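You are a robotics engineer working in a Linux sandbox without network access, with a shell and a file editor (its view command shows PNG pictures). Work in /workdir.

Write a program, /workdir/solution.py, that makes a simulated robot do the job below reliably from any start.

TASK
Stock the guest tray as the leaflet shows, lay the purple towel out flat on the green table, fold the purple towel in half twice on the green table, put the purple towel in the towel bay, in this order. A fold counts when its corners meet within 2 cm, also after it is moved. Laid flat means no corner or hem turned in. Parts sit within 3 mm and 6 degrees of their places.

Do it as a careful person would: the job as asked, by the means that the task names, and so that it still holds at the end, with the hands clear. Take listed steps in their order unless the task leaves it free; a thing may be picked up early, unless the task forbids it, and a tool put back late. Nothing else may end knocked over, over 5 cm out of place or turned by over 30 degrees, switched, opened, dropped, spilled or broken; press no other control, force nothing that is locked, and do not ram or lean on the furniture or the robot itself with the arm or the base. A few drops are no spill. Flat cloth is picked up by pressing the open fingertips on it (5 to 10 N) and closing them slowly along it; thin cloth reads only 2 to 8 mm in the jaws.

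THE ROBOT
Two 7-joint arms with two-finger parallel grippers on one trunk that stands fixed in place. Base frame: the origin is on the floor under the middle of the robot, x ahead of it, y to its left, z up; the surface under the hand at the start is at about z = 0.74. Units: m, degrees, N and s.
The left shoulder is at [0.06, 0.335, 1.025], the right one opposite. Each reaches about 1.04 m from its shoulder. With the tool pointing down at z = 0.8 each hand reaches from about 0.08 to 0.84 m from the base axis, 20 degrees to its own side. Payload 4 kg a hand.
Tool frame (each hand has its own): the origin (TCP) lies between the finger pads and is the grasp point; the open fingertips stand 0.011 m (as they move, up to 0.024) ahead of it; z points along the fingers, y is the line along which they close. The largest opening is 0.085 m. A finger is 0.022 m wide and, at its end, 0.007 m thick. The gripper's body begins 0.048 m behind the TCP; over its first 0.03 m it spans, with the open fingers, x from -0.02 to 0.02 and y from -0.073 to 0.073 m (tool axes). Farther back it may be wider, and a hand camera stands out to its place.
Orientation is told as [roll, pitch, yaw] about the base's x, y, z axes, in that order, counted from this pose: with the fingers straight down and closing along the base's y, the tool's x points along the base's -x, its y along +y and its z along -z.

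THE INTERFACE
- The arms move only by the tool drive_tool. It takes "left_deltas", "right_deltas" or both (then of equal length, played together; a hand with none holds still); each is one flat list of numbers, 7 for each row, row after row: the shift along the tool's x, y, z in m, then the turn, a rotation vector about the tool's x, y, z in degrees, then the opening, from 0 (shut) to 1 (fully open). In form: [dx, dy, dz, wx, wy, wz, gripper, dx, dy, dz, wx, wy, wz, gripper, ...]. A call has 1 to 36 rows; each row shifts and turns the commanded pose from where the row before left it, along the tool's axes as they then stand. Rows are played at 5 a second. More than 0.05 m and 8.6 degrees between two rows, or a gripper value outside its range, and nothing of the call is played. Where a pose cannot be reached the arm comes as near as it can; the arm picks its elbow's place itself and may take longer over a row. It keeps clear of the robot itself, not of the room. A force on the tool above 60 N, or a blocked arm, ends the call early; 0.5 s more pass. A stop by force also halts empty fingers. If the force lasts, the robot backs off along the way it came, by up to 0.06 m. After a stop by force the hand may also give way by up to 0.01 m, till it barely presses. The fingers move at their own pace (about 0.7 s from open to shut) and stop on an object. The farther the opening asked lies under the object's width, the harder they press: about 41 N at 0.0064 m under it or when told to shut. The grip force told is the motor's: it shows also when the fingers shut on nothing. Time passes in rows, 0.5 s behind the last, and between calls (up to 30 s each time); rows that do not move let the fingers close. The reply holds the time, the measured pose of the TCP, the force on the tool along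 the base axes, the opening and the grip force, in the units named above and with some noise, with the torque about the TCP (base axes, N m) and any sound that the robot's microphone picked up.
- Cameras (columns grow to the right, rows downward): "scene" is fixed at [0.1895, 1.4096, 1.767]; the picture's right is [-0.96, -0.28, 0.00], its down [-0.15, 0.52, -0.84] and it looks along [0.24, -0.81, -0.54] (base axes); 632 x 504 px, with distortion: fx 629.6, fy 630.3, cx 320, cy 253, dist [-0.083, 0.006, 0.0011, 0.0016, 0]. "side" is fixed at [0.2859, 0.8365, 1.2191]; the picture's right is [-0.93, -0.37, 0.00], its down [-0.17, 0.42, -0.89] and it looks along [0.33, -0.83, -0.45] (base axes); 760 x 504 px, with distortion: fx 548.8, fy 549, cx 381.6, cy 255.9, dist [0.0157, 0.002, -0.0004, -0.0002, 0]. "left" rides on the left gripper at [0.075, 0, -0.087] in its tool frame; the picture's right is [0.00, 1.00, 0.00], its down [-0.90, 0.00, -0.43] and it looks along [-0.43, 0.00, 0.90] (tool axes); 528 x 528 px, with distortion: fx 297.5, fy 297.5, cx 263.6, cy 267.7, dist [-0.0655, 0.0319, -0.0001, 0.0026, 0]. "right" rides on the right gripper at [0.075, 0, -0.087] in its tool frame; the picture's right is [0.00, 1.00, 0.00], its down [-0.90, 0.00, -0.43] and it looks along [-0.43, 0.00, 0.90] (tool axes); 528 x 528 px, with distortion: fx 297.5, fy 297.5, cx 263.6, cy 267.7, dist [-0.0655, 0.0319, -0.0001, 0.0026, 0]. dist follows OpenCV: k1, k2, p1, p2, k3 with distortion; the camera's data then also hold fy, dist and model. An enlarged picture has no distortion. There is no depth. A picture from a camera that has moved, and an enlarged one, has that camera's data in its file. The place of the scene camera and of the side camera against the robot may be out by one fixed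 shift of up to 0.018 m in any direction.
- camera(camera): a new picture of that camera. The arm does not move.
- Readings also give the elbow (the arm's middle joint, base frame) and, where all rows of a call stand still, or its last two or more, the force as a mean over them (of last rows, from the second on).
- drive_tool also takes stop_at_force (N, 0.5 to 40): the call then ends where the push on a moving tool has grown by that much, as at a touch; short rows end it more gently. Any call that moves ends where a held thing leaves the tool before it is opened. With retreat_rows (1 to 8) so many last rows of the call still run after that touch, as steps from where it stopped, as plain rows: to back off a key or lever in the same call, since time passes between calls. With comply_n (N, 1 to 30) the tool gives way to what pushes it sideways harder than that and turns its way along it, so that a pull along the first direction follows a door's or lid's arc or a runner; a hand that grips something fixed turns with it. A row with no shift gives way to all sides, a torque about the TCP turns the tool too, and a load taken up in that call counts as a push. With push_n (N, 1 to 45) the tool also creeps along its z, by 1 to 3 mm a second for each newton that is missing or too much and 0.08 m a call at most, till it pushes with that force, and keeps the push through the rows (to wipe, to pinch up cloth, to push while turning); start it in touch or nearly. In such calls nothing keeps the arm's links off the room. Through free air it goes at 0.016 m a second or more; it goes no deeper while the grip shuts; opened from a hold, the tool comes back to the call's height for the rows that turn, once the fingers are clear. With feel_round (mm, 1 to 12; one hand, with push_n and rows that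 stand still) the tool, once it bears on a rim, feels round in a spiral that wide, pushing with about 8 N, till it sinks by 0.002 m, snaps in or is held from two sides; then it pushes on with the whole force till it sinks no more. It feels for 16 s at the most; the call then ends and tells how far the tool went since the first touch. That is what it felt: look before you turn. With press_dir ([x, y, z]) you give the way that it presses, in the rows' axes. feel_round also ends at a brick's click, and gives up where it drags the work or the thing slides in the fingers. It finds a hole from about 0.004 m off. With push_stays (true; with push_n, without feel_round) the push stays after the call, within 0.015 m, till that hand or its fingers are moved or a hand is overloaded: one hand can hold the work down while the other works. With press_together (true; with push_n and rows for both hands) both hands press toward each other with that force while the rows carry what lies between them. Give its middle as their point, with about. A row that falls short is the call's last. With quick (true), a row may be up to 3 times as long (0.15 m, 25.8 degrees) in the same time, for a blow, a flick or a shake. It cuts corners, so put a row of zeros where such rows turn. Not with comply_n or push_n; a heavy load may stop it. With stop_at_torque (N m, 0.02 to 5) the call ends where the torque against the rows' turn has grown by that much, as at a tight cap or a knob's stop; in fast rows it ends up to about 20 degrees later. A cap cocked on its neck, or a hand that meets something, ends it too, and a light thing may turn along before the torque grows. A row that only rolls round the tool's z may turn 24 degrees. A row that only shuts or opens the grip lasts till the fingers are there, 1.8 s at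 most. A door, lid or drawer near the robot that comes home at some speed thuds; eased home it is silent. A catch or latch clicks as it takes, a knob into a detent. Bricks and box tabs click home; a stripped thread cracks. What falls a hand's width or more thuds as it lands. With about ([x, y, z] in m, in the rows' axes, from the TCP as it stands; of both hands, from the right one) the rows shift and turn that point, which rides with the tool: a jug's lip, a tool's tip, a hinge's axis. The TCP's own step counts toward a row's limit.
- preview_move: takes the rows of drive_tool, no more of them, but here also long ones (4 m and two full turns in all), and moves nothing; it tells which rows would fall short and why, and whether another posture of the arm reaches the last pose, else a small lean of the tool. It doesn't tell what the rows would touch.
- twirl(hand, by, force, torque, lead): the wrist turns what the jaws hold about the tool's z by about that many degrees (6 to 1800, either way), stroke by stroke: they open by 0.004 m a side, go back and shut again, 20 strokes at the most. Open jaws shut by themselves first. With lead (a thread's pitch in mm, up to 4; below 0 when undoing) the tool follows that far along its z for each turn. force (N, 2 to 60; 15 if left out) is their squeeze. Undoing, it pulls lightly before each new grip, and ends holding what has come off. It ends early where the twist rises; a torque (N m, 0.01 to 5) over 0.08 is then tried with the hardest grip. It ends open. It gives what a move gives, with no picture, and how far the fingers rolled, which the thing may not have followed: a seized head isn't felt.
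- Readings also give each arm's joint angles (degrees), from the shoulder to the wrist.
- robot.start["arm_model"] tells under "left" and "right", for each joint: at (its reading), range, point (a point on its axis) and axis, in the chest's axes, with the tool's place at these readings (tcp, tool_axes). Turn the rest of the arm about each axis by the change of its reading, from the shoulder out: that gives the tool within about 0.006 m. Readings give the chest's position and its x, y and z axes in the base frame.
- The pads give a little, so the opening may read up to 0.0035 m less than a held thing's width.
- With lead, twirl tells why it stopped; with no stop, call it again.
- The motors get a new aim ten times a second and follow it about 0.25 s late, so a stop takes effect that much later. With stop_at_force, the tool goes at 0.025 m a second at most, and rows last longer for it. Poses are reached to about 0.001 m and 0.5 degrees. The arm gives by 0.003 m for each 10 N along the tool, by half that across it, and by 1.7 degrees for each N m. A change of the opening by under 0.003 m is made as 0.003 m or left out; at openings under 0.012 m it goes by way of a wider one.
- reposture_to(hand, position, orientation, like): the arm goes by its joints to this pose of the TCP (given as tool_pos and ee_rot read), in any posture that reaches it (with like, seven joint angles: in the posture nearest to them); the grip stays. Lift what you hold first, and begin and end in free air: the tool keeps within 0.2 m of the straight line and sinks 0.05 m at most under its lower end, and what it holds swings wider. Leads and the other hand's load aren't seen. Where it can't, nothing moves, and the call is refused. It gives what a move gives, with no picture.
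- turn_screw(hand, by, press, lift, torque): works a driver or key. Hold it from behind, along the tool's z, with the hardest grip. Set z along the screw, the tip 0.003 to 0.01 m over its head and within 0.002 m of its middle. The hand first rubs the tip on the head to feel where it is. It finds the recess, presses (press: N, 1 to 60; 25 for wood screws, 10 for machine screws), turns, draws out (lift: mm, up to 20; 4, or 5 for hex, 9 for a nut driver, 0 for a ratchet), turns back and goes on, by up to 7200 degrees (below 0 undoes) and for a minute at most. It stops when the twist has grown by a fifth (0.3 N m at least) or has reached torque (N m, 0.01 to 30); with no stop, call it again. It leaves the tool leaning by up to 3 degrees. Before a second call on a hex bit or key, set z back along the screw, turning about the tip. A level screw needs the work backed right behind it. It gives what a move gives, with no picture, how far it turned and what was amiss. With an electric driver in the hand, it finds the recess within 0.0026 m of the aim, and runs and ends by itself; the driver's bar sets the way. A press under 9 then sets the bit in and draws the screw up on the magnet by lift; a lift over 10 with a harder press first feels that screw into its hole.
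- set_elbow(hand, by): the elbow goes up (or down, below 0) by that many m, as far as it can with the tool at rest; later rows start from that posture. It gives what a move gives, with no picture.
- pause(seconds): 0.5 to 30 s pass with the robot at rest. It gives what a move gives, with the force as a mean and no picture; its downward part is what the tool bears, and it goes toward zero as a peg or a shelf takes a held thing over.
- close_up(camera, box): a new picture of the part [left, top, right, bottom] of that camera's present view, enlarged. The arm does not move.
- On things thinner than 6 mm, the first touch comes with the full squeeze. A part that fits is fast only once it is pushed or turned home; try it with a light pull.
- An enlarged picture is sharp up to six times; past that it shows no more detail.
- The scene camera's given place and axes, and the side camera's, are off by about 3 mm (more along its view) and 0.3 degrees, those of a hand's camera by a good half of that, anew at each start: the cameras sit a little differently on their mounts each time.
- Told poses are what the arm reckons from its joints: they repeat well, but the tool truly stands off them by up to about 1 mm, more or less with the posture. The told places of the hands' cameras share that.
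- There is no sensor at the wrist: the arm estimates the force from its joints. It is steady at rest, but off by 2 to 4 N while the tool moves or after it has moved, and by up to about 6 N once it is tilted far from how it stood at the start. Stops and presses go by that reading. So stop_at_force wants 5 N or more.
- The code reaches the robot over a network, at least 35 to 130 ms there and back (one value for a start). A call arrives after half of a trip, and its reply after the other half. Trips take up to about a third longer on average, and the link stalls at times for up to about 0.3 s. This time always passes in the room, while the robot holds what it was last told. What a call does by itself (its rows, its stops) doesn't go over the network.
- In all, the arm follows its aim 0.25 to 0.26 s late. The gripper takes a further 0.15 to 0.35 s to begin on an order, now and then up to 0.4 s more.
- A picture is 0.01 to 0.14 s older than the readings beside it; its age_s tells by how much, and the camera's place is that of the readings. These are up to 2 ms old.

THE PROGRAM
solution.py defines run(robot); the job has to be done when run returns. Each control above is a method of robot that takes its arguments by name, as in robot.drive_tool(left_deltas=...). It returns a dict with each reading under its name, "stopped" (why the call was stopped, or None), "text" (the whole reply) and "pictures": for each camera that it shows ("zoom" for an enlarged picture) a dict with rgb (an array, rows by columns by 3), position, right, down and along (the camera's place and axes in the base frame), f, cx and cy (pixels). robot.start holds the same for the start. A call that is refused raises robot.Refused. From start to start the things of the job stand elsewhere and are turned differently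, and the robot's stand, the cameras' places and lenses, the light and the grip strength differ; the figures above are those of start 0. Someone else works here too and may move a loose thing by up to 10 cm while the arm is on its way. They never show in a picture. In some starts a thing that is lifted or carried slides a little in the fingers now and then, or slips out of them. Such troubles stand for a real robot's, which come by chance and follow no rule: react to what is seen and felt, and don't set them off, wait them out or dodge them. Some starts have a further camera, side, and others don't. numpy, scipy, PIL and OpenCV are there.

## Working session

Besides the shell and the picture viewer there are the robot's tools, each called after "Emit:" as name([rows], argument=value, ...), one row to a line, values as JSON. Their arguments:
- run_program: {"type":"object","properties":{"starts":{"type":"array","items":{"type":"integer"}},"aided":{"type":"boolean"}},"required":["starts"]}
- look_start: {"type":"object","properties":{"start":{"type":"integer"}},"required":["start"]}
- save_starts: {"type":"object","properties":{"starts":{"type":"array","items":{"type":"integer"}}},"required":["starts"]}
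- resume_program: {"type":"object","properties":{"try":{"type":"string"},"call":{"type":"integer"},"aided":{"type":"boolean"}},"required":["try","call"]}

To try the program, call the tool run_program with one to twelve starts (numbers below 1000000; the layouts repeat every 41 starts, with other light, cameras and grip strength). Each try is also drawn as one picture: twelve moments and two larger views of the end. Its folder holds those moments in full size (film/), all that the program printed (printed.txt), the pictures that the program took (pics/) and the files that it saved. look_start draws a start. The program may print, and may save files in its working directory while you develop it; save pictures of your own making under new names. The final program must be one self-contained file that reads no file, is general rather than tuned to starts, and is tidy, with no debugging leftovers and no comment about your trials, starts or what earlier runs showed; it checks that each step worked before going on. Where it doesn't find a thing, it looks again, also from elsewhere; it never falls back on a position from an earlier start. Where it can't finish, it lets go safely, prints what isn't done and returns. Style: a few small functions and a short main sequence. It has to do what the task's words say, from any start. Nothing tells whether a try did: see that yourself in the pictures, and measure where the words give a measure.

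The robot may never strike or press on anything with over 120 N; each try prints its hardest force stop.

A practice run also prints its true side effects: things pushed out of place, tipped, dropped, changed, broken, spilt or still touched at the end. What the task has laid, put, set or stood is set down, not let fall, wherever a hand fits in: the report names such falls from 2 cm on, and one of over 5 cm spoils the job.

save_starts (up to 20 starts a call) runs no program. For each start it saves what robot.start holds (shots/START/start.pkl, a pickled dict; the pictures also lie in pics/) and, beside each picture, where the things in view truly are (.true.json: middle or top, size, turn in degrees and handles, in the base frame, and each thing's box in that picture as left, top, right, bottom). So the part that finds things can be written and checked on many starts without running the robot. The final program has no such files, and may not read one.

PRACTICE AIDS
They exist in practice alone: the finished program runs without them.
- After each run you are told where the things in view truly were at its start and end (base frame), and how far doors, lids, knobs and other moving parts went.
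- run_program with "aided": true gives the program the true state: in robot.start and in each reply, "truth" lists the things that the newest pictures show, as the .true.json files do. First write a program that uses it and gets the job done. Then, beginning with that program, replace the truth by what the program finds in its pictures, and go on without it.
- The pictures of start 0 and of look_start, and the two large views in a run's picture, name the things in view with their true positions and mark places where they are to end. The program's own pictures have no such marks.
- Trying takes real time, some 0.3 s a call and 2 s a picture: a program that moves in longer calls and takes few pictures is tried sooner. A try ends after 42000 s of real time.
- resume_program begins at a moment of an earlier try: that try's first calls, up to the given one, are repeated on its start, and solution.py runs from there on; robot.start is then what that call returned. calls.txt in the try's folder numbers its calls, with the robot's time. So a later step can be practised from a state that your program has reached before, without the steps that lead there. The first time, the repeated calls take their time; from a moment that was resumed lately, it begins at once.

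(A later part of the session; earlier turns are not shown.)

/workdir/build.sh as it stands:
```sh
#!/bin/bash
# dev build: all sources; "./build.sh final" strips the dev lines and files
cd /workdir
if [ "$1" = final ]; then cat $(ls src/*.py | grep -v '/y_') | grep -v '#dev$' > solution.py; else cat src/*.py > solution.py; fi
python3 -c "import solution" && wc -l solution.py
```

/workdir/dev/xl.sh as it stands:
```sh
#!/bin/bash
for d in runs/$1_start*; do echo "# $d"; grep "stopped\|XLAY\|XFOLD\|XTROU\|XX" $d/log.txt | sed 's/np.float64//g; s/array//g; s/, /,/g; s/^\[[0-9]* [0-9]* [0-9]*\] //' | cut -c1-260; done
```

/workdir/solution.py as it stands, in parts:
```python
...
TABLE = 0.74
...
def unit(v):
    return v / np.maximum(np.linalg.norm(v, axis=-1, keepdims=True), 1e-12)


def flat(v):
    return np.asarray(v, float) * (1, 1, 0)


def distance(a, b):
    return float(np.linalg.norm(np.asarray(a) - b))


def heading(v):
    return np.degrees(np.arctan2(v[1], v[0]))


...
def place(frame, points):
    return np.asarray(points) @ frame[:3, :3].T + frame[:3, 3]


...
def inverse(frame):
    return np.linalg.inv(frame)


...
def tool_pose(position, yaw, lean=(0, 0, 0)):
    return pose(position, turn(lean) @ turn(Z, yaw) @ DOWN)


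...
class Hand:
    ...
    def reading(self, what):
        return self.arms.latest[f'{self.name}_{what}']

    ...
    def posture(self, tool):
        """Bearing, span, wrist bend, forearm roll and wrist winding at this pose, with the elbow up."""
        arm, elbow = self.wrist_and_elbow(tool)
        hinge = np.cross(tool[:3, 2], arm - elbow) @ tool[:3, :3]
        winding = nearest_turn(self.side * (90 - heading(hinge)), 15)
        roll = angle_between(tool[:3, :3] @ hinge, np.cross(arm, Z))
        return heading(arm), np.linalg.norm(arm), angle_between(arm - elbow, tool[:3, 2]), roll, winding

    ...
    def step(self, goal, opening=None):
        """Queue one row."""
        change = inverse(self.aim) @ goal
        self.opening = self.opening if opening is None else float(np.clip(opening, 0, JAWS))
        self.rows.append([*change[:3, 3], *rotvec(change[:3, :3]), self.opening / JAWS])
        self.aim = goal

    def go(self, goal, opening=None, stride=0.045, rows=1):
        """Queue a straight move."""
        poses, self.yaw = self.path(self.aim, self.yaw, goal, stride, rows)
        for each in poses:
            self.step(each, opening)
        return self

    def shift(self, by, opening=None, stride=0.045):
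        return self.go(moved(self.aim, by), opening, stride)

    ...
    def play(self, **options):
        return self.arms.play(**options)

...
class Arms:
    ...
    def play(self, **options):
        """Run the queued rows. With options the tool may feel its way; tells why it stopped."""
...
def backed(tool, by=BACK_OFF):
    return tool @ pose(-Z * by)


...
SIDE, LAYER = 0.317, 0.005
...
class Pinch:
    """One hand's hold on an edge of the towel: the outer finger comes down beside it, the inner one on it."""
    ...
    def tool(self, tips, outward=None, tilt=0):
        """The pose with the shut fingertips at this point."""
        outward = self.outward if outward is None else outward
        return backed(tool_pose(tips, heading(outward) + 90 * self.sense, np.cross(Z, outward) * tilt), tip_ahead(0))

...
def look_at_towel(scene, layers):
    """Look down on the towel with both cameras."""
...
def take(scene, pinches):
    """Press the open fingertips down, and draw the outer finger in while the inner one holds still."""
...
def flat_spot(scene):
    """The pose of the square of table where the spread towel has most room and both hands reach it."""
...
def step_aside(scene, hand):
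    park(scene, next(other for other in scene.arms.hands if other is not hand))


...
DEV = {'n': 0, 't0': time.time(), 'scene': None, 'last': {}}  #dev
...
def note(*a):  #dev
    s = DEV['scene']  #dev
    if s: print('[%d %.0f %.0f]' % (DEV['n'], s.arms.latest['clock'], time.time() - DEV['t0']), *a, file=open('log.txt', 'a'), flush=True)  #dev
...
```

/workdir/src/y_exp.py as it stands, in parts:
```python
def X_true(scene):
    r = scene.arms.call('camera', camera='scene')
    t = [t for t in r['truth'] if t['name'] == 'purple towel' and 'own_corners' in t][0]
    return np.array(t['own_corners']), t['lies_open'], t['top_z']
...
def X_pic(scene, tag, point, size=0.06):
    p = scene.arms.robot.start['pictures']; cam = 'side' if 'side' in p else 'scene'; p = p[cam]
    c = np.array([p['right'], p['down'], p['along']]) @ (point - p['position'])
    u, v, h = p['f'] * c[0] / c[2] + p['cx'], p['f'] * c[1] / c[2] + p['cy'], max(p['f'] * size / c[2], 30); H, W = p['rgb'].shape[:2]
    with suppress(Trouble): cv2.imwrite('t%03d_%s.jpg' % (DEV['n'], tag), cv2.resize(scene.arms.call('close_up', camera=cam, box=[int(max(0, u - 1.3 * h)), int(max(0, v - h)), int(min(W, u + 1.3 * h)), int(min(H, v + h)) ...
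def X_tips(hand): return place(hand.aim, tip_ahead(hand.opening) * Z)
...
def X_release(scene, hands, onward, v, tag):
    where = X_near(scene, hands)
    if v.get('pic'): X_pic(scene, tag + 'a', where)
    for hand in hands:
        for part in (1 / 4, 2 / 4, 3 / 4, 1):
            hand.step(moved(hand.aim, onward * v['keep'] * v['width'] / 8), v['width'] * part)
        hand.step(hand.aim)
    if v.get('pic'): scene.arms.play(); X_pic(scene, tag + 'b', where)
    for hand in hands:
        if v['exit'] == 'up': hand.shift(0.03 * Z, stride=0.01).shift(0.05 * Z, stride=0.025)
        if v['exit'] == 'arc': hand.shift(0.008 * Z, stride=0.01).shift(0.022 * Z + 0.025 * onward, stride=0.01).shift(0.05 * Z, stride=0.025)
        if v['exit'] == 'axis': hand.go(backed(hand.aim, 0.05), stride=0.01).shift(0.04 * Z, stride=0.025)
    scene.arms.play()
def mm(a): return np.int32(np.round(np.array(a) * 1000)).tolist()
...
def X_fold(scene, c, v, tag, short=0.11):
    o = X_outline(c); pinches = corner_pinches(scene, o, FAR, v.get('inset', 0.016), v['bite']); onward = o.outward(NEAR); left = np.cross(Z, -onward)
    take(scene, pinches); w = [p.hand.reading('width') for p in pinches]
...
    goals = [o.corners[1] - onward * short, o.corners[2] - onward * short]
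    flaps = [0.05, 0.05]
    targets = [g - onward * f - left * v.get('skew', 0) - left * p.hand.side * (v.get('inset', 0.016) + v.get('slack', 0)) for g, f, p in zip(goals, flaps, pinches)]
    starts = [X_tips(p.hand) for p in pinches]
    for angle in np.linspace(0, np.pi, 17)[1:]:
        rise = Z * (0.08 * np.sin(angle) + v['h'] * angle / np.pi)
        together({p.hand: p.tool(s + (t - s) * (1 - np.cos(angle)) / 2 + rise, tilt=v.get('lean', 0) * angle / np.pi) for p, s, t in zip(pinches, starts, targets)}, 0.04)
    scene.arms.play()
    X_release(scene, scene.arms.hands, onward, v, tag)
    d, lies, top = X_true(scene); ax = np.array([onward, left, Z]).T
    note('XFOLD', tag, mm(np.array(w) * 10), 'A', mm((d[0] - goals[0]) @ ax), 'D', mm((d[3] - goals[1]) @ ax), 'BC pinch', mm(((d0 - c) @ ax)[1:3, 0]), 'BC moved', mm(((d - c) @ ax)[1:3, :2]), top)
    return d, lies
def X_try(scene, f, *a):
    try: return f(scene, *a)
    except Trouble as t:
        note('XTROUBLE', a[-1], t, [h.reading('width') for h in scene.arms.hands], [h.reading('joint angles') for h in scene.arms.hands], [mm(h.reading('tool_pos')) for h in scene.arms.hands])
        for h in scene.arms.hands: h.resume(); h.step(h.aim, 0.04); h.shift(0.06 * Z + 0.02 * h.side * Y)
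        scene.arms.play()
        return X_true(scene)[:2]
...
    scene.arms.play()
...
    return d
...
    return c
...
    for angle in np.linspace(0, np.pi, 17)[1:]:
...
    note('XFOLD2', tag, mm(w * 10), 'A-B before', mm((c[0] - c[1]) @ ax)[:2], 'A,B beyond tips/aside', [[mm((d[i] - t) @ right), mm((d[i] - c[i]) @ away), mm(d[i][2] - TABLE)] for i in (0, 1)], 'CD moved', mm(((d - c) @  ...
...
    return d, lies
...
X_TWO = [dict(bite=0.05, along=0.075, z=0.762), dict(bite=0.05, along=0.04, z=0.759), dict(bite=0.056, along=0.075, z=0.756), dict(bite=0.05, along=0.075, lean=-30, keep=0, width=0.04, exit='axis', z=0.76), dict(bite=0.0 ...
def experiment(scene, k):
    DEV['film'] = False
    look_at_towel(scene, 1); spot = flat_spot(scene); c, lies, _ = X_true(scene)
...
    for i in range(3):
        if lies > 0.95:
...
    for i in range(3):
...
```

```bash
cd /workdir && python3 - <<'E'
s=open('/workdir/src/y_exp.py').read()
a=s.index('X_FIRST = '); b=s.index('def X_try'); c=s.index('def experiment')
s=s[:a]+s[b:c]
s=s.replace("    goals = [o.corners[1]","    d0 = X_true(scene)[0]\n    goals = [o.corners[1]").replace("'B C moved', mm","'BC pinch', mm(((d0 - c) @ ax)[1:3, 0]), 'BC moved', mm")
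s=s.replace("    scene.arms.play()\n    X_release(scene, scene.arms.hands, onward, v, tag)","    scene.arms.play()\n    X_release(scene, scene.arms.hands, onward, v, tag)")
s=s.replace("targets = [g - onward * f - left * p.hand.side * (v.get('inset', 0.016) + v.get('slack', 0))","targets = [g - onward * f - left * v.get('skew', 0) - left * p.hand.side * (v.get('inset', 0.016) + v.get('slack', 0))")
s+='''X_L = dict(bite=0.05, h=0.015, keep=0, width=0.05, exit='up', inset=(0.02, 0.02), lift=1)
X_F = dict(bite=0.05, h=0.02, keep=1, width=0.07, exit='up')
X_FOLDS = [dict(lean=-30, h=0.018, keep=0, width=0.03, exit='axis'), dict(bite=0.047), dict(lean=-20, keep=1, h=0.035, width=0.06), dict(h=0.035), dict(h=0.013, keep=0, width=0.025, exit='arc')]
def X_drag(scene, hands, points, yaws, by, z, ax, tag):
    c = X_true(scene)[0]
    for h, p, y in zip(hands, points, yaws): h.go(backed(tool_pose(flat(p) + (z + 0.03) * Z, y), 0.024), 0).step(h.aim).__class__
    scene.arms.play()
    for h in hands: h.shift(-0.03 * Z, stride=0.008); h.step(h.aim); h.step(h.aim)
    scene.arms.play(); f = [h.reading('force')[2] for h in hands]
    for h in hands: h.shift(by, stride=0.003); h.step(h.aim); h.shift(0.03 * Z, stride=0.008)
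    scene.arms.play(); d = X_true(scene)[0]
    note('XX drag', tag, mm(z - TABLE), mm(by @ ax)[:2], f, 'ABCD', mm(((d - c) @ ax)[:, :2]))
    return d
def X_drags(scene, c, z, k):
    onward = unit(flat(c[1] - c[0] + c[2] - c[3])) if distance(c[1], c[0]) > 0.05 else None
    left = unit(flat(c[1] - c[2])); onward = np.cross(Z, left); ax = np.array([onward, left, Z]).T
    for by in (-0.012 * onward, 0.012 * onward, -0.008 * left):
        c = X_drag(scene, scene.arms.hands, [c[0] - 0.04 * onward - 0.022 * left, c[3] - 0.04 * onward + 0.022 * left], [heading(-onward) + 90 * h.side for h in scene.arms.hands], by, z, ax, 'one')
    return c
def X_fold2(scene, c, v, tag, short):
    right = unit(flat(c[2] - c[1])); away = np.cross(Z, right); ax = np.array([right, away, Z]).T; hand = scene.arms.left if v['hand'] == 'l' else scene.arms.right
    base = c[1] + away * (v['along'] + max(0, (c[0] - c[1]) @ away) / 2) + right * min(0, (c[0] - c[1]) @ right); base[2] = TABLE
    p = Pinch(hand, base, -right, v['sense'], v['bite'], 2); step_aside(scene, hand)
    take(scene, [p]); w = hand.reading('width'); s = X_tips(hand)
    t = base + right * (SIDE - short - 0.055); r = distance(flat(s), flat(t)) / 2
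    for angle in np.linspace(0, np.pi, 17)[1:]:
        hand.go(p.tool(s + (t - s) * (1 - np.cos(angle)) / 2 + Z * (0.9 * r * np.sin(angle) + v['h'] * angle / np.pi), tilt=v.get('lean', 0) * angle / np.pi), stride=0.04)
    hand.play(); X_release(scene, [hand], right, v, tag); d, lies, top = X_true(scene)
    note('XFOLD2', tag, mm(w * 10), 'A-B before', mm((c[0] - c[1]) @ ax)[:2], 'A,B beyond tips/aside', [[mm((d[i] - t) @ right), mm((d[i] - c[i]) @ away), mm(d[i][2] - TABLE)] for i in (0, 1)], 'CD moved', mm(((d - c) @ ax)[2:, :2]), top)
    X_pic(scene, tag + 'c', d[1] + 0.06 * away - 0.04 * right, 0.09)
    y = heading(-right) + 90 * v['sense']
    for by in (-0.01 * right, 0.01 * away):
        d = X_drag(scene, [hand], [d[1] - 0.04 * right + 0.04 * away], [y], by, v['z'], ax, 'two')
    return d, lies
def X_unfold2(scene, c, spot, tag):
    away = spot[:3, 0]; right = -spot[:3, 1]; hand = scene.arms.right; step_aside(scene, hand)
    base = flat(c[2] + away * 0.075 + right * max(0, (c[3] - c[2]) @ right)) + TABLE * Z
    p = Pinch(hand, base, right, -1, 0.05, 2); take(scene, [p]); L = SIDE - 0.05
    at = lambda y, z: p.tool(place(spot, (-SIDE / 2 + 0.075, y, z)))
    hand.shift(0.02 * Z, stride=0.01)
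    for y, z in ((0.03, L + 0.03), (SIDE / 2 + 0.015, L + 0.03), (SIDE / 2 + 0.015, L + 0.01), (SIDE / 2 - L + 0.025, 0.03), (SIDE / 2 - L, 0.03), (SIDE / 2 - L, 0.02)): hand.go(at(y, z), stride=0.022)
    hand.play(); X_release(scene, [hand], right, X_L, tag); d, lies, top = X_true(scene)
    note('XX unfold2', mm(place(inverse(spot), d)), top)
    return d, lies
X_TWO = [dict(bite=0.05, along=0.075, z=0.762), dict(bite=0.05, along=0.04, z=0.759), dict(bite=0.056, along=0.075, z=0.756), dict(bite=0.05, along=0.075, lean=-30, keep=0, width=0.04, exit='axis', z=0.76), dict(bite=0.044, along=0.06, z=0.764)]
def experiment(scene, k):
    DEV['film'] = False
    look_at_towel(scene, 1); spot = flat_spot(scene); c, lies, _ = X_true(scene)
    c, lies = X_try(scene, X_lay, c, spot, {**X_L, 'bite': 0.047, 'inset': (0.06, 0.016), 'lift': k % 2}, 'first%d' % (k % 2))
    for i in range(3):
        if lies > 0.95:
            c, lies = X_try(scene, X_fold, c, {**X_F, **X_FOLDS[(k + i) % 5]}, 'F%d' % ((k + i) % 5))
            if i < 2: c = X_drags(scene, c, (0.75, 0.748, 0.746)[(k + i) % 3], k)
        c, lies = X_try(scene, X_lay, c, spot, X_L, 'L')
    c, lies = X_fold(scene, c, {**X_F, 'skew': 0.008}, 'F', 0.009)
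    for i in range(3):
        v = {**X_F, 'h': 0.032, 'hand': 'l', 'sense': -1, **X_TWO[(k + i) % 5]}
        c, lies = X_try(scene, lambda s, c, v, tag: X_fold2(s, c, v, tag, 0.1 if i < 2 else 0), c, v, 'G%d' % ((k + i) % 5))
        if i < 2: c, lies = X_try(scene, X_unfold2, c, spot, 'U')
'''
s=s.replace(".step(h.aim).__class__",".step(h.aim)")
open('/workdir/src/y_exp.py','w').write(s)
E
./build.sh; grep -n "def park" -A12 src/g_parts.py; python3 - <<'E'
exec(open('/workdir/solution.py').read())
class H(Hand):
    def __init__(s,side): s.side=side; s.shoulder=np.array([0.06,0.335*side,1.025])
for side in (1,-1):
  for yaw in (0,180):
    print(side,yaw,[(np.round(H(side).posture(tool_pose(p,yaw)),2)[[1,4]].tolist()) for p in ((0.42,0.08,0.77),(0.42,-0.17,0.77),(0.42,0.12,1.06))])
E
```

```text
1728 solution.py
177:def park(scene, hand):
178-    travel(scene, hand, scene.lookout(hand, LOOKOUTS[-1][hand.side < 0]), JAWS).arrive()
179-
180-
181-def stock(scene, part):
182-    """Bring one part to its seat: by way of the relay spot, unless the right hand can take it as it stands."""
183-    left, right = scene.arms.hands
184-    scene.update(part, [scene.look(left)])
185-    for _ in range(4):
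186-        if part.lost:
187-            raise Trouble(f'the {part.name} is not to be seen')
188-        part.frame = tidied(part, part.frame)
189-        planner = Planner(scene, part)
1 0 [[0.44, 144.69], [0.62, 125.48], [0.54, 149.15]]
1 180 [[0.44, -35.31], [0.62, -54.52], [0.54, -30.85]]
-1 0 [[0.55, 130.94], [0.4, 155.38], [0.67, 128.35]]
-1 180 [[0.55, -49.06], [0.4, -24.62], [0.67, -51.65]]
```

Emit:
run_program(starts=[4,5,8,20,10], aided=true)

```text
start 4: the program ran to its end; ended at 331 s after 170 calls; force stops 0; side effects: none; picture: runs/022_start4/film.png
truly, at the start (base frame, m): guest tray middle [0.621, -0.445, 0.753], turned -69.0 degrees; green rinsing cup middle [0.562, 0.339, 0.784], turned -90.0 degrees; green cup lid middle [0.472, 0.338, 0.761], turned -90.0 degrees; shampoo bottle middle [0.642, 0.224, 0.79], turned -90.0 degrees; body wash bottle middle [0.572, 0.224, 0.79], turned -90.0 degrees; white soap dish middle [0.364, 0.195, 0.754], turned -160.0 degrees; yellow soap bar middle [0.492, 0.238, 0.759], turned -90.0 degrees; toothbrush box middle [0.647, 0.359, 0.827], turned -90.0 degrees; toothbrush box middle [0.647, 0.299, 0.827], turned -90.0 degrees; purple towel middle [0.604, -0.063, 0.754], its own corners [[0.746, 0.042, 0.743], [0.507, 0.121, 0.744], [0.474, -0.17, 0.743], [0.664, -0.246, 0.758]], 63% lying open; green table top [0.72, -0.05, 0.74], turned -90.0 degrees; towel bay top [0.556, -0.47, 0.745], turned -69.0 degrees; grey parts board middle [0.527, 0.283, 0.753], turned -90.0 degrees
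truly, at the end (base frame, m): guest tray middle [0.621, -0.445, 0.753], turned -69.0 degrees; green rinsing cup middle [0.562, 0.339, 0.784], turned -90.0 degrees; green cup lid middle [0.472, 0.338, 0.761], turned -90.0 degrees; shampoo bottle middle [0.642, 0.224, 0.79], turned -90.0 degrees; body wash bottle middle [0.572, 0.224, 0.79], turned -90.0 degrees; white soap dish middle [0.364, 0.195, 0.754], turned -160.0 degrees; yellow soap bar middle [0.492, 0.238, 0.759], turned -90.0 degrees; toothbrush box middle [0.647, 0.359, 0.827], turned -90.0 degrees; toothbrush box middle [0.647, 0.299, 0.827], turned -90.0 degrees; purple towel middle [0.423, -0.127, 0.755], its own corners [[0.324, -0.128, 0.775], [0.341, -0.114, 0.759], [0.343, -0.176, 0.743], [0.355, -0.189, 0.751]], 26% lying open; green table top [0.72, -0.05, 0.74], turned -90.0 degrees; towel bay top [0.556, -0.47, 0.745], turned -69.0 degrees; grey parts board middle [0.527, 0.283, 0.753], turned -90.0 degrees

start 5: the program ran to its end; ended at 299 s after 145 calls; force stops 0; side effects: none; picture: runs/022_start5/film.png
truly, at the start (base frame, m): guest tray middle [0.642, -0.515, 0.753], turned 14.0 degrees; green rinsing cup middle [0.568, 0.348, 0.784], turned -94.0 degrees; green cup lid middle [0.478, 0.355, 0.761], turned -94.0 degrees; shampoo bottle middle [0.639, 0.227, 0.79], turned -94.0 degrees; body wash bottle middle [0.569, 0.233, 0.79], turned -94.0 degrees; white soap dish middle [0.376, 0.197, 0.755], turned 112.0 degrees; yellow soap bar middle [0.491, 0.253, 0.759], turned -94.0 degrees; toothbrush box middle [0.654, 0.362, 0.827], turned -94.0 degrees; toothbrush box middle [0.65, 0.302, 0.827], turned -94.0 degrees; purple towel middle [0.581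, -0.08, 0.754], its own corners [[0.712, 0.039, 0.743], [0.466, 0.093, 0.744], [0.463, -0.199, 0.743], [0.659, -0.255, 0.758]], 63% lying open; green table top [0.72, -0.05, 0.74], turned -90.0 degrees; towel bay top [0.659, -0.583, 0.745], turned 14.0 degrees; grey parts board middle [0.529, 0.296, 0.753], turned -94.0 degrees
truly, at the end (base frame, m): guest tray middle [0.642, -0.515, 0.753], turned 14.0 degrees; green rinsing cup middle [0.568, 0.348, 0.784], turned -94.0 degrees; green cup lid middle [0.478, 0.355, 0.761], turned -94.0 degrees; shampoo bottle middle [0.639, 0.227, 0.79], turned -94.0 degrees; body wash bottle middle [0.569, 0.233, 0.79], turned -94.0 degrees; white soap dish middle [0.373, 0.211, 0.756], turned 106.0 degrees; yellow soap bar middle [0.491, 0.253, 0.759], turned -94.0 degrees; toothbrush box middle [0.654, 0.362, 0.827], turned -94.0 degrees; toothbrush box middle [0.65, 0.302, 0.827], turned -94.0 degrees; purple towel middle [0.438, -0.024, 0.753], its own corners [[0.364, 0.117, 0.748], [0.388, -0.006, 0.743], [0.445, -0.053, 0.743], [0.363, -0.197, 0.743]], 41% lying open; green table top [0.72, -0.05, 0.74], turned -90.0 degrees; towel bay top [0.659, -0.583, 0.745], turned 14.0 degrees; grey parts board middle [0.529, 0.296, 0.753], turned -94.0 degrees; brown carton front bottom flap middle [0.436, 0.155, 0.537], turned to 0.0 degrees (shut 90.0, open 0.0); short pillar middle [0.4, 0.124, 0.395], turned -90.0 degrees
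truly, parts that move: brown carton front bottom flap turns from 90 (shut) to 0 (open) degrees: 0 at the start, 0 to 0 on the way, 0 at the end

start 8: the program ran to its end; ended at 327 s after 170 calls; force stops 0; side effects: none; picture: runs/022_start8/film.png
truly, at the start (base frame, m): guest tray middle [0.616, -0.453, 0.753], turned -64.0 degrees; green rinsing cup middle [0.541, 0.354, 0.784], turned -84.0 degrees; green cup lid middle [0.364, 0.344, 0.761], turned -94.0 degrees; shampoo bottle middle [0.634, 0.249, 0.79], turned -84.0 degrees; body wash bottle middle [0.564, 0.241, 0.79], turned -84.0 degrees; white soap dish middle [0.398, 0.264, 0.756], turned -7.0 degrees; yellow soap bar middle [0.483, 0.247, 0.759], turned -84.0 degrees; toothbrush box middle [0.624, 0.384, 0.827], turned -84.0 degrees; toothbrush box middle [0.63, 0.324, 0.827], turned -84.0 degrees; purple towel middle [0.608, -0.024, 0.754], its own corners [[0.738, 0.095, 0.743], [0.493, 0.149, 0.744], [0.49, -0.143, 0.743], [0.687, -0.199, 0.758]], 63% lying open; green table top [0.72, -0.05, 0.74], turned -90.0 degrees; towel bay top [0.553, -0.484, 0.745], turned -64.0 degrees; grey parts board middle [0.513, 0.296, 0.753], turned -84.0 degrees; leaflet middle [0.855, 0.059, 0.873], turned -105.0 degrees
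truly, at the end (base frame, m): guest tray middle [0.616, -0.453, 0.753], turned -64.0 degrees; green rinsing cup middle [0.541, 0.354, 0.784], turned -84.0 degrees; green cup lid middle [0.364, 0.344, 0.761], turned -94.0 degrees; shampoo bottle middle [0.634, 0.249, 0.79], turned -84.0 degrees; body wash bottle middle [0.564, 0.241, 0.79], turned -84.0 degrees; white soap dish middle [0.398, 0.264, 0.756], turned -7.0 degrees; yellow soap bar middle [0.483, 0.247, 0.759], turned -84.0 degrees; toothbrush box middle [0.624, 0.384, 0.827], turned -84.0 degrees; toothbrush box middle [0.63, 0.324, 0.827], turned -84.0 degrees; purple towel middle [0.416, -0.129, 0.752], its own corners [[0.313, -0.217, 0.743], [0.337, -0.216, 0.754], [0.344, -0.182, 0.743], [0.364, -0.195, 0.744]], 30% lying open; green table top [0.72, -0.05, 0.74], turned -90.0 degrees; towel bay top [0.553, -0.484, 0.745], turned -64.0 degrees; white parts board middle [0.525, -0.24, 0.538], turned -90.0 degrees

start 20: the program ran to its end; ended at 356 s after 171 calls; force stops 0; side effects: none; picture: runs/022_start20/film.png
truly, at the start (base frame, m): guest tray middle [0.583, -0.528, 0.753], turned -41.0 degrees; green rinsing cup middle [0.57, 0.322, 0.784], turned -94.0 degrees; green cup lid middle [0.48, 0.329, 0.761], turned -94.0 degrees; shampoo bottle middle [0.641, 0.201, 0.79], turned -94.0 degrees; body wash bottle middle [0.407, 0.26, 0.79], turned 80.0 degrees; white soap dish middle [0.367, 0.346, 0.754], turned 115.0 degrees; yellow soap bar middle [0.369, 0.209, 0.758], turned 6.0 degrees; toothbrush box middle [0.656, 0.336, 0.827], turned -94.0 degrees; toothbrush box middle [0.652, 0.276, 0.827], turned -94.0 degrees; purple towel middle [0.548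, -0.073, 0.754], its own corners [[0.697, 0.021, 0.743], [0.465, 0.117, 0.744], [0.411, -0.17, 0.743], [0.594, -0.26, 0.758]], 63% lying open; green table top [0.72, -0.1, 0.74], turned -90.0 degrees; towel bay top [0.537, -0.58, 0.745], turned -41.0 degrees; grey parts board middle [0.531, 0.27, 0.753], turned -94.0 degrees
truly, at the end (base frame, m): guest tray middle [0.583, -0.528, 0.753], turned -41.0 degrees; green rinsing cup middle [0.57, 0.322, 0.784], turned -94.0 degrees; green cup lid middle [0.48, 0.329, 0.761], turned -94.0 degrees; shampoo bottle middle [0.641, 0.201, 0.79], turned -94.0 degrees; body wash bottle middle [0.407, 0.26, 0.79], turned 80.0 degrees; white soap dish middle [0.367, 0.346, 0.754], turned 115.0 degrees; yellow soap bar middle [0.369, 0.209, 0.758], turned 6.0 degrees; toothbrush box middle [0.656, 0.336, 0.827], turned -94.0 degrees; toothbrush box middle [0.652, 0.276, 0.827], turned -94.0 degrees; purple towel middle [0.42, -0.116, 0.752], its own corners [[0.343, -0.224, 0.745], [0.44, 0.023, 0.743], [0.344, -0.208, 0.743], [0.357, -0.22, 0.749]], 35% lying open; green table top [0.72, -0.1, 0.74], turned -90.0 degrees; towel bay top [0.537, -0.58, 0.745], turned -41.0 degrees; grey parts board middle [0.531, 0.27, 0.753], turned -94.0 degrees; leaflet middle [0.865, -0.008, 0.873], turned -106.0 degrees

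start 10: the program ran to its end; ended at 333 s after 160 calls; force stops 0; side effects: none; picture: runs/022_start10/film.png
truly, at the start (base frame, m): guest tray middle [0.731, -0.587, 0.753], turned 29.0 degrees; green rinsing cup middle [0.409, 0.241, 0.784], turned 68.0 degrees; green cup lid middle [0.501, 0.226, 0.761], turned -89.0 degrees; shampoo bottle middle [0.674, 0.116, 0.79], turned -89.0 degrees; body wash bottle middle [0.604, 0.114, 0.79], turned -89.0 degrees; white soap dish middle [0.42, 0.127, 0.756], turned -46.0 degrees; yellow soap bar middle [0.524, 0.127, 0.759], turned -89.0 degrees; toothbrush box middle [0.675, 0.251, 0.827], turned -89.0 degrees; toothbrush box middle [0.677, 0.191, 0.827], turned -89.0 degrees; purple towel middle [0.646, -0.116, 0.754], its own corners [[0.778, 0.001, 0.743], [0.534, 0.058, 0.744], [0.526, -0.233, 0.743], [0.722, -0.293, 0.758]], 63% lying open; green table top [0.77, -0.15, 0.74], turned -90.0 degrees; towel bay top [0.765, -0.649, 0.745], turned 29.0 degrees; grey parts board middle [0.557, 0.173, 0.753], turned -89.0 degrees
truly, at the end (base frame, m): guest tray middle [0.731, -0.587, 0.753], turned 29.0 degrees; green rinsing cup middle [0.409, 0.241, 0.784], turned 68.0 degrees; green cup lid middle [0.501, 0.226, 0.761], turned -89.0 degrees; shampoo bottle middle [0.674, 0.116, 0.79], turned -89.0 degrees; body wash bottle middle [0.604, 0.114, 0.79], turned -89.0 degrees; white soap dish middle [0.42, 0.127, 0.756], turned -46.0 degrees; yellow soap bar middle [0.524, 0.127, 0.759], turned -89.0 degrees; toothbrush box middle [0.675, 0.251, 0.827], turned -89.0 degrees; toothbrush box middle [0.677, 0.191, 0.827], turned -89.0 degrees; purple towel middle [0.496, -0.24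, 0.755], its own corners [[0.431, -0.36, 0.743], [0.441, -0.324, 0.768], [0.434, -0.309, 0.743], [0.45, -0.32, 0.745]], 29% lying open; green table top [0.77, -0.15, 0.74], turned -90.0 degrees; towel bay top [0.765, -0.649, 0.745], turned 29.0 degrees
```

```bash
cd /workdir; dev/xl.sh 022
```

```text
# runs/022_start10
XLAY first0 [65,68] [61,61] err [[12,-10,3],[15,-5,3],[23,0,3],[13,-2,3]] 0.98 0.751
XFOLD F4 [76,84] A [-3,8,14] D [6,-1,14] BC pinch [-2,0] BC moved [[-5,4],[0,0]] 0.758
XX drag one 8 [-12,0] [0.3,0.9] ABCD [[-12,1],[-11,2],[-10,-2],[-11,0]]
XX drag one 8 [12,0] [1.8,3.0] ABCD [[9,-2],[1,-2],[1,2],[9,3]]
XX drag one 8 [0,-8] [1.9,2.6] ABCD [[0,-5],[0,-1],[7,-1],[3,-7]]
XLAY L [80,76] [61,65] err [[21,-5,3],[21,0,3],[11,4,3],[8,-10,3]] 1.0 0.752
XFOLD F0 [84,80] A [-3,-1,17] D [-7,-2,17] BC pinch [-2,1] BC moved [[-4,2],[1,-1]] 0.764
XX drag one 6 [-12,0] [3.0,1.4] ABCD [[-11,2],[-7,-1],[-11,-3],[-11,-1]]
XX drag one 6 [12,0] [3.3,1.6] ABCD [[10,-1],[1,0],[0,0],[10,1]]
XX drag one 6 [0,-8] [3.4,1.9] ABCD [[-1,-6],[0,-2],[8,-1],[1,-7]]
XLAY L [55,51] [40,40] err [[2,11,3],[1,-1,3],[3,3,3],[3,5,3]] 1.0 0.748
XFOLD F1 [80,80] A [8,-2,29] D [-2,1,21] BC pinch [0,-1] BC moved [[0,0],[-1,-1]] 0.769
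XLAY L [80,80] [40,40] err [[20,10,3],[22,-1,3],[22,2,3],[21,4,3]] 1.0 0.75
XFOLD F [84,84] A [0,-9,29] D [-2,-4,25] BC pinch [-1,-1] BC moved [[3,0],[-2,-2]] 0.769
XFOLD2 G4 76 A-B before [8,12] A,B beyond tips/aside [[46,-8,12],[34,0,23]] CD moved [[0,0],[0,0]] 0.788
XX drag two 24 [-10,0] [1.7] ABCD [[0,0],[-4,-1],[0,0],[0,0]]
XX drag two 24 [0,10] [2.1] ABCD [[0,0],[0,0],[0,0],[0,0]]
XX unfold2 [[-174,164,11],[-155,173,3],[-162,-147,3],[-150,-156,11]] 0.762
XFOLD2 G0 101 A-B before [9,-19] A,B beyond tips/aside [[52,8,9],[42,0,24]] CD moved [[-2,-1],[-2,-1]] 0.781
XX drag two 22 [-10,0] [1.5] ABCD [[0,-1],[-8,-2],[0,0],[0,0]]
XX drag two 22 [0,10] [1.4] ABCD [[0,0],[0,0],[0,0],[0,0]]
XX unfold2 [[-174,163,13],[-142,148,3],[-160,-143,3],[-147,-158,11]] 0.764
stopped: the left hand fell short ['left hand out of reach,approached as far as the arm can: row 3 (row 3: joint 4 at its end (1 is at the shoulder); short by 0.009 m and 0.0 degrees)']
XTROUBLE G1 the left hand fell short [0.0528,0.0851] [[55.7,83.3,-4.0,2.2,3.9,94.8,117.9],[-39.4,22.0,-23.3,71.1,8.3,88.5,143.6]] [[469,-274,790],[479,-521,1100]]
# runs/022_start20
XLAY first1 [73,47] [40,40] err [[9,6,3],[11,-4,3],[19,1,3],[19,7,3]] 1.0 0.748
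XFOLD F3 [85,80] A [18,4,15] D [13,-1,15] BC pinch [-2,-2] BC moved [[-2,1],[-2,-2]] 0.76
XX drag one 10 [-12,0] [2.7,1.5] ABCD [[-11,2],[-10,4],[-8,-2],[-10,-1]]
XX drag one 10 [12,0] [1.8,0.7] ABCD [[10,-3],[5,-3],[4,3],[12,2]]
XX drag one 10 [0,-8] [1.9,1.9] ABCD [[-1,-6],[0,-2],[6,-4],[-1,-8]]
XLAY L [65,80] [60,60] err [[10,13,3],[14,-3,3],[17,1,3],[17,8,3]] 1.0 0.749
XFOLD F4 [75,80] A [10,1,14] D [2,-1,16] BC pinch [0,-1] BC moved [[0,0],[-1,-2]] 0.759
XX drag one 8 [-12,0] [4.0,2.4] ABCD [[-10,2],[-10,2],[-9,-3],[-11,-1]]
XX drag one 8 [12,0] [3.1,3.1] ABCD [[11,-1],[4,-1],[4,3],[12,2]]
XX drag one 8 [0,-8] [4.0,1.9] ABCD [[-1,-7],[0,-2],[7,-4],[1,-8]]
XLAY L [95,73] [92,55] err [[3,24,3],[7,-4,3],[21,1,3],[21,18,3]] 1.0 0.752
XFOLD F0 [80,67] A [7,1,15] D [-14,-3,19] BC pinch [1,-1] BC moved [[1,0],[-1,-2]] 0.763
XLAY L [80,73] [45,55] err [[1,29,3],[2,-3,3],[23,2,3],[22,24,3]] 1.0 0.749
XFOLD F [85,67] A [8,-11,24] D [-1,-8,21] BC pinch [0,-2] BC moved [[4,0],[3,-2]] 0.764
XFOLD2 G3 80 A-B before [11,5] A,B beyond tips/aside [[38,-2,9],[30,0,22]] CD moved [[0,0],[0,0]] 0.781
XX drag two 20 [-10,0] [2.5] ABCD [[-9,-3],[-10,-1],[-5,-3],[-5,-4]]
XX drag two 20 [0,10] [1.2] ABCD [[-2,5],[-3,4],[-2,-1],[-1,0]]
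XX unfold2 [[-167,163,27],[-151,149,3],[-160,-144,3],[-142,-149,10]] 0.767
XFOLD2 G4 80 A-B before [-14,-16] A,B beyond tips/aside [[61,6,6],[45,-6,23]] CD moved [[0,0],[0,0]] 0.782
XX drag two 24 [-10,0] [1.9] ABCD [[0,0],[0,0],[0,0],[0,0]]
XX drag two 24 [0,10] [3.3] ABCD [[0,0],[0,0],[0,0],[0,0]]
XX unfold2 [[-166,164,21],[-147,145,3],[-160,-144,3],[-147,-156,11]] 0.764
XFOLD2 G0 73 A-B before [-18,-20] A,B beyond tips/aside [[61,20,5],[-190,86,3]] CD moved [[0,0],[0,0]] 0.79
XX drag two 22 [-10,0] [1.1] ABCD [[0,0],[0,0],[0,0],[0,0]]
XX drag two 22 [0,10] [1.4] ABCD [[0,0],[0,0],[0,0],[0,0]]
# runs/022_start4
XLAY first0 [55,44] [23,39] err [[30,-31,3],[31,-7,4],[18,-1,3],[11,-26,3]] 1.0 0.751
XFOLD F0 [76,80] A [-3,6,15] D [1,0,17] BC pinch [-5,0] BC moved [[-7,4],[0,-2]] 0.761
XX drag one 10 [-12,0] [0.3,0.4] ABCD [[-11,2],[-4,0],[-9,-2],[-11,-1]]
XX drag one 10 [12,0] [0.3,1.9] ABCD [[9,-3],[0,-1],[1,3],[10,2]]
XX drag one 10 [0,-8] [0.3,0.7] ABCD [[0,-5],[0,-1],[7,0],[2,-7]]
XLAY L [76,39] [71,39] err [[8,3,3],[15,-3,3],[4,4,3],[4,-3,3]] 1.0 0.751
XFOLD F1 [76,69] A [9,2,19] D [-3,1,20] BC pinch [1,-2] BC moved [[1,0],[-2,-3]] 0.763
XX drag one 8 [-12,0] [2.1,1.4] ABCD [[-11,2],[-8,2],[-12,-3],[-12,-1]]
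XX drag one 8 [12,0] [4.0,1.6] ABCD [[9,-1],[1,0],[0,0],[7,2]]
XX drag one 8 [0,-8] [1.2,3.7] ABCD [[-1,-6],[1,-2],[9,0],[4,-8]]
XLAY L [64,44] [60,44] err [[4,8,3],[7,0,6],[4,2,3],[6,2,3]] 1.0 0.749
XFOLD F2 [80,71] A [5,1,23] D [10,2,21] BC pinch [0,-3] BC moved [[0,0],[-3,-2]] 0.763
XLAY L [71,71] [71,60] err [[7,15,3],[8,-4,5],[14,0,3],[12,9,3]] 1.0 0.749
XFOLD F [80,69] A [6,-11,22] D [3,-7,22] BC pinch [-2,0] BC moved [[-2,2],[6,0]] 0.763
XFOLD2 G0 71 A-B before [13,1] A,B beyond tips/aside [[53,-3,9],[45,-2,16]] CD moved [[1,0],[0,0]] 0.785
XX drag two 22 [-10,0] [1.2] ABCD [[-4,-2],[-7,-3],[0,0],[0,0]]
XX drag two 22 [0,10] [0.1] ABCD [[0,0],[0,1],[0,0],[0,0]]
XX unfold2 [[-174,162,13],[-155,176,3],[-159,-144,3],[-146,-156,11]] 0.762
XFOLD2 G1 64 A-B before [14,-19] A,B beyond tips/aside [[49,6,7],[45,5,24]] CD moved [[0,0],[0,0]] 0.786
XX drag two 19 [-10,0] [1.4] ABCD [[-5,-1],[-9,-1],[-4,-3],[-4,-3]]
XX drag two 19 [0,10] [1.3] ABCD [[-3,7],[-2,6],[-3,0],[-3,0]]
XX unfold2 [[-153,165,22],[-126,128,3],[-158,-142,3],[-145,-153,12]] 0.767
XFOLD2 G2 76 A-B before [-34,-31] A,B beyond tips/aside [[1,0,34],[-16,-17,19]] CD moved [[0,0],[0,-1]] 0.795
XX drag two 16 [-10,0] [1.8] ABCD [[-13,-3],[-12,-2],[-10,-6],[-10,-6]]
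XX drag two 16 [0,10] [0.4] ABCD [[-4,5],[-4,6],[-3,2],[-1,2]]
# runs/022_start5
XLAY first1 [48,40] [40,40] err [[4,12,3],[6,0,3],[18,7,3],[17,14,3]] 1.0 0.749
XFOLD F1 [64,44] A [-5,3,18] D [5,-1,18] BC pinch [-3,-2] BC moved [[-7,6],[-2,-2]] 0.76
XX drag one 8 [-12,0] [0.9,3.5] ABCD [[-11,1],[-11,1],[-8,-1],[-11,-1]]
XX drag one 8 [12,0] [2.0,4.2] ABCD [[7,-2],[2,-1],[5,3],[11,1]]
XX drag one 8 [0,-8] [1.3,1.4] ABCD [[1,-6],[0,-3],[6,-3],[0,-7]]
XLAY L [44,68] [44,40] err [[5,6,3],[10,-6,3],[14,-1,3],[6,2,3]] 0.99 0.752
XFOLD F2 [80,64] A [2,1,20] D [-6,-2,17] BC pinch [0,0] BC moved [[0,1],[0,0]] 0.764
XX drag one 6 [-12,0] [4.2,4.0] ABCD [[-10,2],[-9,3],[-5,-2],[-11,0]]
XX drag one 6 [12,0] [2.7,4.6] ABCD [[9,-1],[0,0],[-1,0],[11,2]]
XX drag one 6 [0,-8] [2.8,5.7] ABCD [[0,-6],[0,-1],[9,0],[1,-7]]
XLAY L [44,44] [44,40] err [[1,26,3],[4,-5,3],[23,0,3],[22,21,3]] 1.0 0.75
XFOLD F3 [72,60] A [17,0,21] D [9,-2,17] BC pinch [0,-3] BC moved [[0,0],[-3,-2]] 0.761
XLAY L [44,64] [44,36] err [[1,24,3],[7,-5,8],[22,1,3],[23,19,3]] 1.0 0.75
XFOLD F [72,44] A [9,-12,21] D [-4,-9,21] BC pinch [-1,-1] BC moved [[4,-2],[4,-1]] 0.763
XFOLD2 G1 84 A-B before [10,5] A,B beyond tips/aside [[51,0,9],[41,2,24]] CD moved [[0,0],[0,0]] 0.787
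XX drag two 19 [-10,0] [0.5] ABCD [[-10,-3],[-10,-1],[-3,-1],[-3,-2]]
XX drag two 19 [0,10] [0.2] ABCD [[-2,5],[-1,6],[-2,-1],[-1,-1]]
XX unfold2 [[-151,166,6],[-116,50,3],[-59,3,3],[-141,-141,3]] 0.778
XTROUBLE G2 the fingers missed the towel [0.0,0.0852] [[31.0,37.2,1.0,118.5,-6.7,17.6,105.7],[-20.1,20.0,6.4,71.8,-2.0,88.1,152.3]] [[418,110,766],[480,-519,1101]]
XTROUBLE U the fingers missed the towel [0.0852,0.0] [[-1.1,10.9,8.1,84.5,-1.7,84.8,152.7],[26.7,44.7,16.6,100.2,-31.9,38.5,10.7]] [[450,380,1100],[520,-154,766]]
XTROUBLE G3 the fingers missed the towel [0.0,0.0852] [[28.8,37.2,-1.0,119.7,-2.5,15.5,102.1],[-22.1,20.6,3.7,71.0,-1.3,88.8,151.6]] [[420,117,764],[480,-520,1100]]
# runs/022_start8
XLAY first0 [68,64] [56,56] err [[0,13,3],[4,0,3],[18,6,3],[15,19,3]] 1.0 0.75
XFOLD F2 [44,81] A [8,6,14] D [3,-1,15] BC pinch [-3,-2] BC moved [[-3,3],[-2,-1]] 0.758
XX drag one 6 [-12,0] [3.0,3.1] ABCD [[-11,1],[-9,1],[-13,-5],[-12,0]]
XX drag one 6 [12,0] [2.1,3.4] ABCD [[11,-2],[5,-3],[4,3],[12,0]]
XX drag one 6 [0,-8] [3.9,4.2] ABCD [[-1,-6],[0,-1],[6,-3],[-1,-7]]
XLAY L [68,64] [64,40] err [[5,23,3],[11,-3,3],[20,5,3],[20,18,3]] 1.0 0.752
XFOLD F3 [56,68] A [12,7,14] D [6,-2,15] BC pinch [1,-5] BC moved [[1,0],[-5,-4]] 0.759
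XX drag one 10 [-12,0] [1.8,-0.5] ABCD [[-11,1],[-7,3],[-11,-3],[-12,-2]]
XX drag one 10 [12,0] [0.6,2.5] ABCD [[9,-3],[1,-1],[3,2],[9,2]]
XX drag one 10 [0,-8] [1.1,0.6] ABCD [[-2,-4],[-1,-3],[6,-2],[0,-7]]
XLAY L [60,75] [52,40] err [[2,26,3],[7,-1,7],[18,5,3],[20,20,3]] 1.0 0.75
XFOLD F4 [81,64] A [4,-1,17] D [-17,-4,18] BC pinch [0,-2] BC moved [[-1,-1],[-14,-8]] 0.763
XLAY L [52,64] [52,40] err [[2,21,3],[8,-3,7],[18,1,3],[18,16,3]] 1.0 0.75
XFOLD F [81,68] A [2,-9,20] D [-3,-4,20] BC pinch [0,-2] BC moved [[0,0],[-1,-1]] 0.761
XFOLD2 G2 72 A-B before [9,7] A,B beyond tips/aside [[60,-3,9],[50,-3,12]] CD moved [[0,0],[-1,0]] 0.782
XX drag two 16 [-10,0] [3.1] ABCD [[-10,-1],[-10,-1],[-9,-5],[-8,-5]]
XX drag two 16 [0,10] [0.2] ABCD [[-1,7],[-1,7],[-3,1],[-2,1]]
XX unfold2 [[-163,165,13],[-156,178,3],[-159,-140,3],[-144,-151,10]] 0.762
XFOLD2 G3 64 A-B before [13,-7] A,B beyond tips/aside [[41,1,9],[33,-1,21]] CD moved [[-1,0],[-1,0]] 0.78
XX drag two 20 [-10,0] [1.2] ABCD [[-2,0],[-7,0],[0,-1],[-1,0]]
XX drag two 20 [0,10] [1.7] ABCD [[-1,1],[-2,0],[-1,0],[0,0]]
XX unfold2 [[-190,156,24],[-155,127,3],[-159,-143,3],[-139,-157,9]] 0.77
XFOLD2 G4 75 A-B before [-28,-35] A,B beyond tips/aside [[71,4,3],[70,-8,13]] CD moved [[-1,-1],[-2,-1]] 0.776
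XX drag two 24 [-10,0] [0.3] ABCD [[0,0],[0,0],[0,0],[0,0]]
XX drag two 24 [0,10] [-0.6] ABCD [[0,0],[0,0],[0,0],[0,0]]
```

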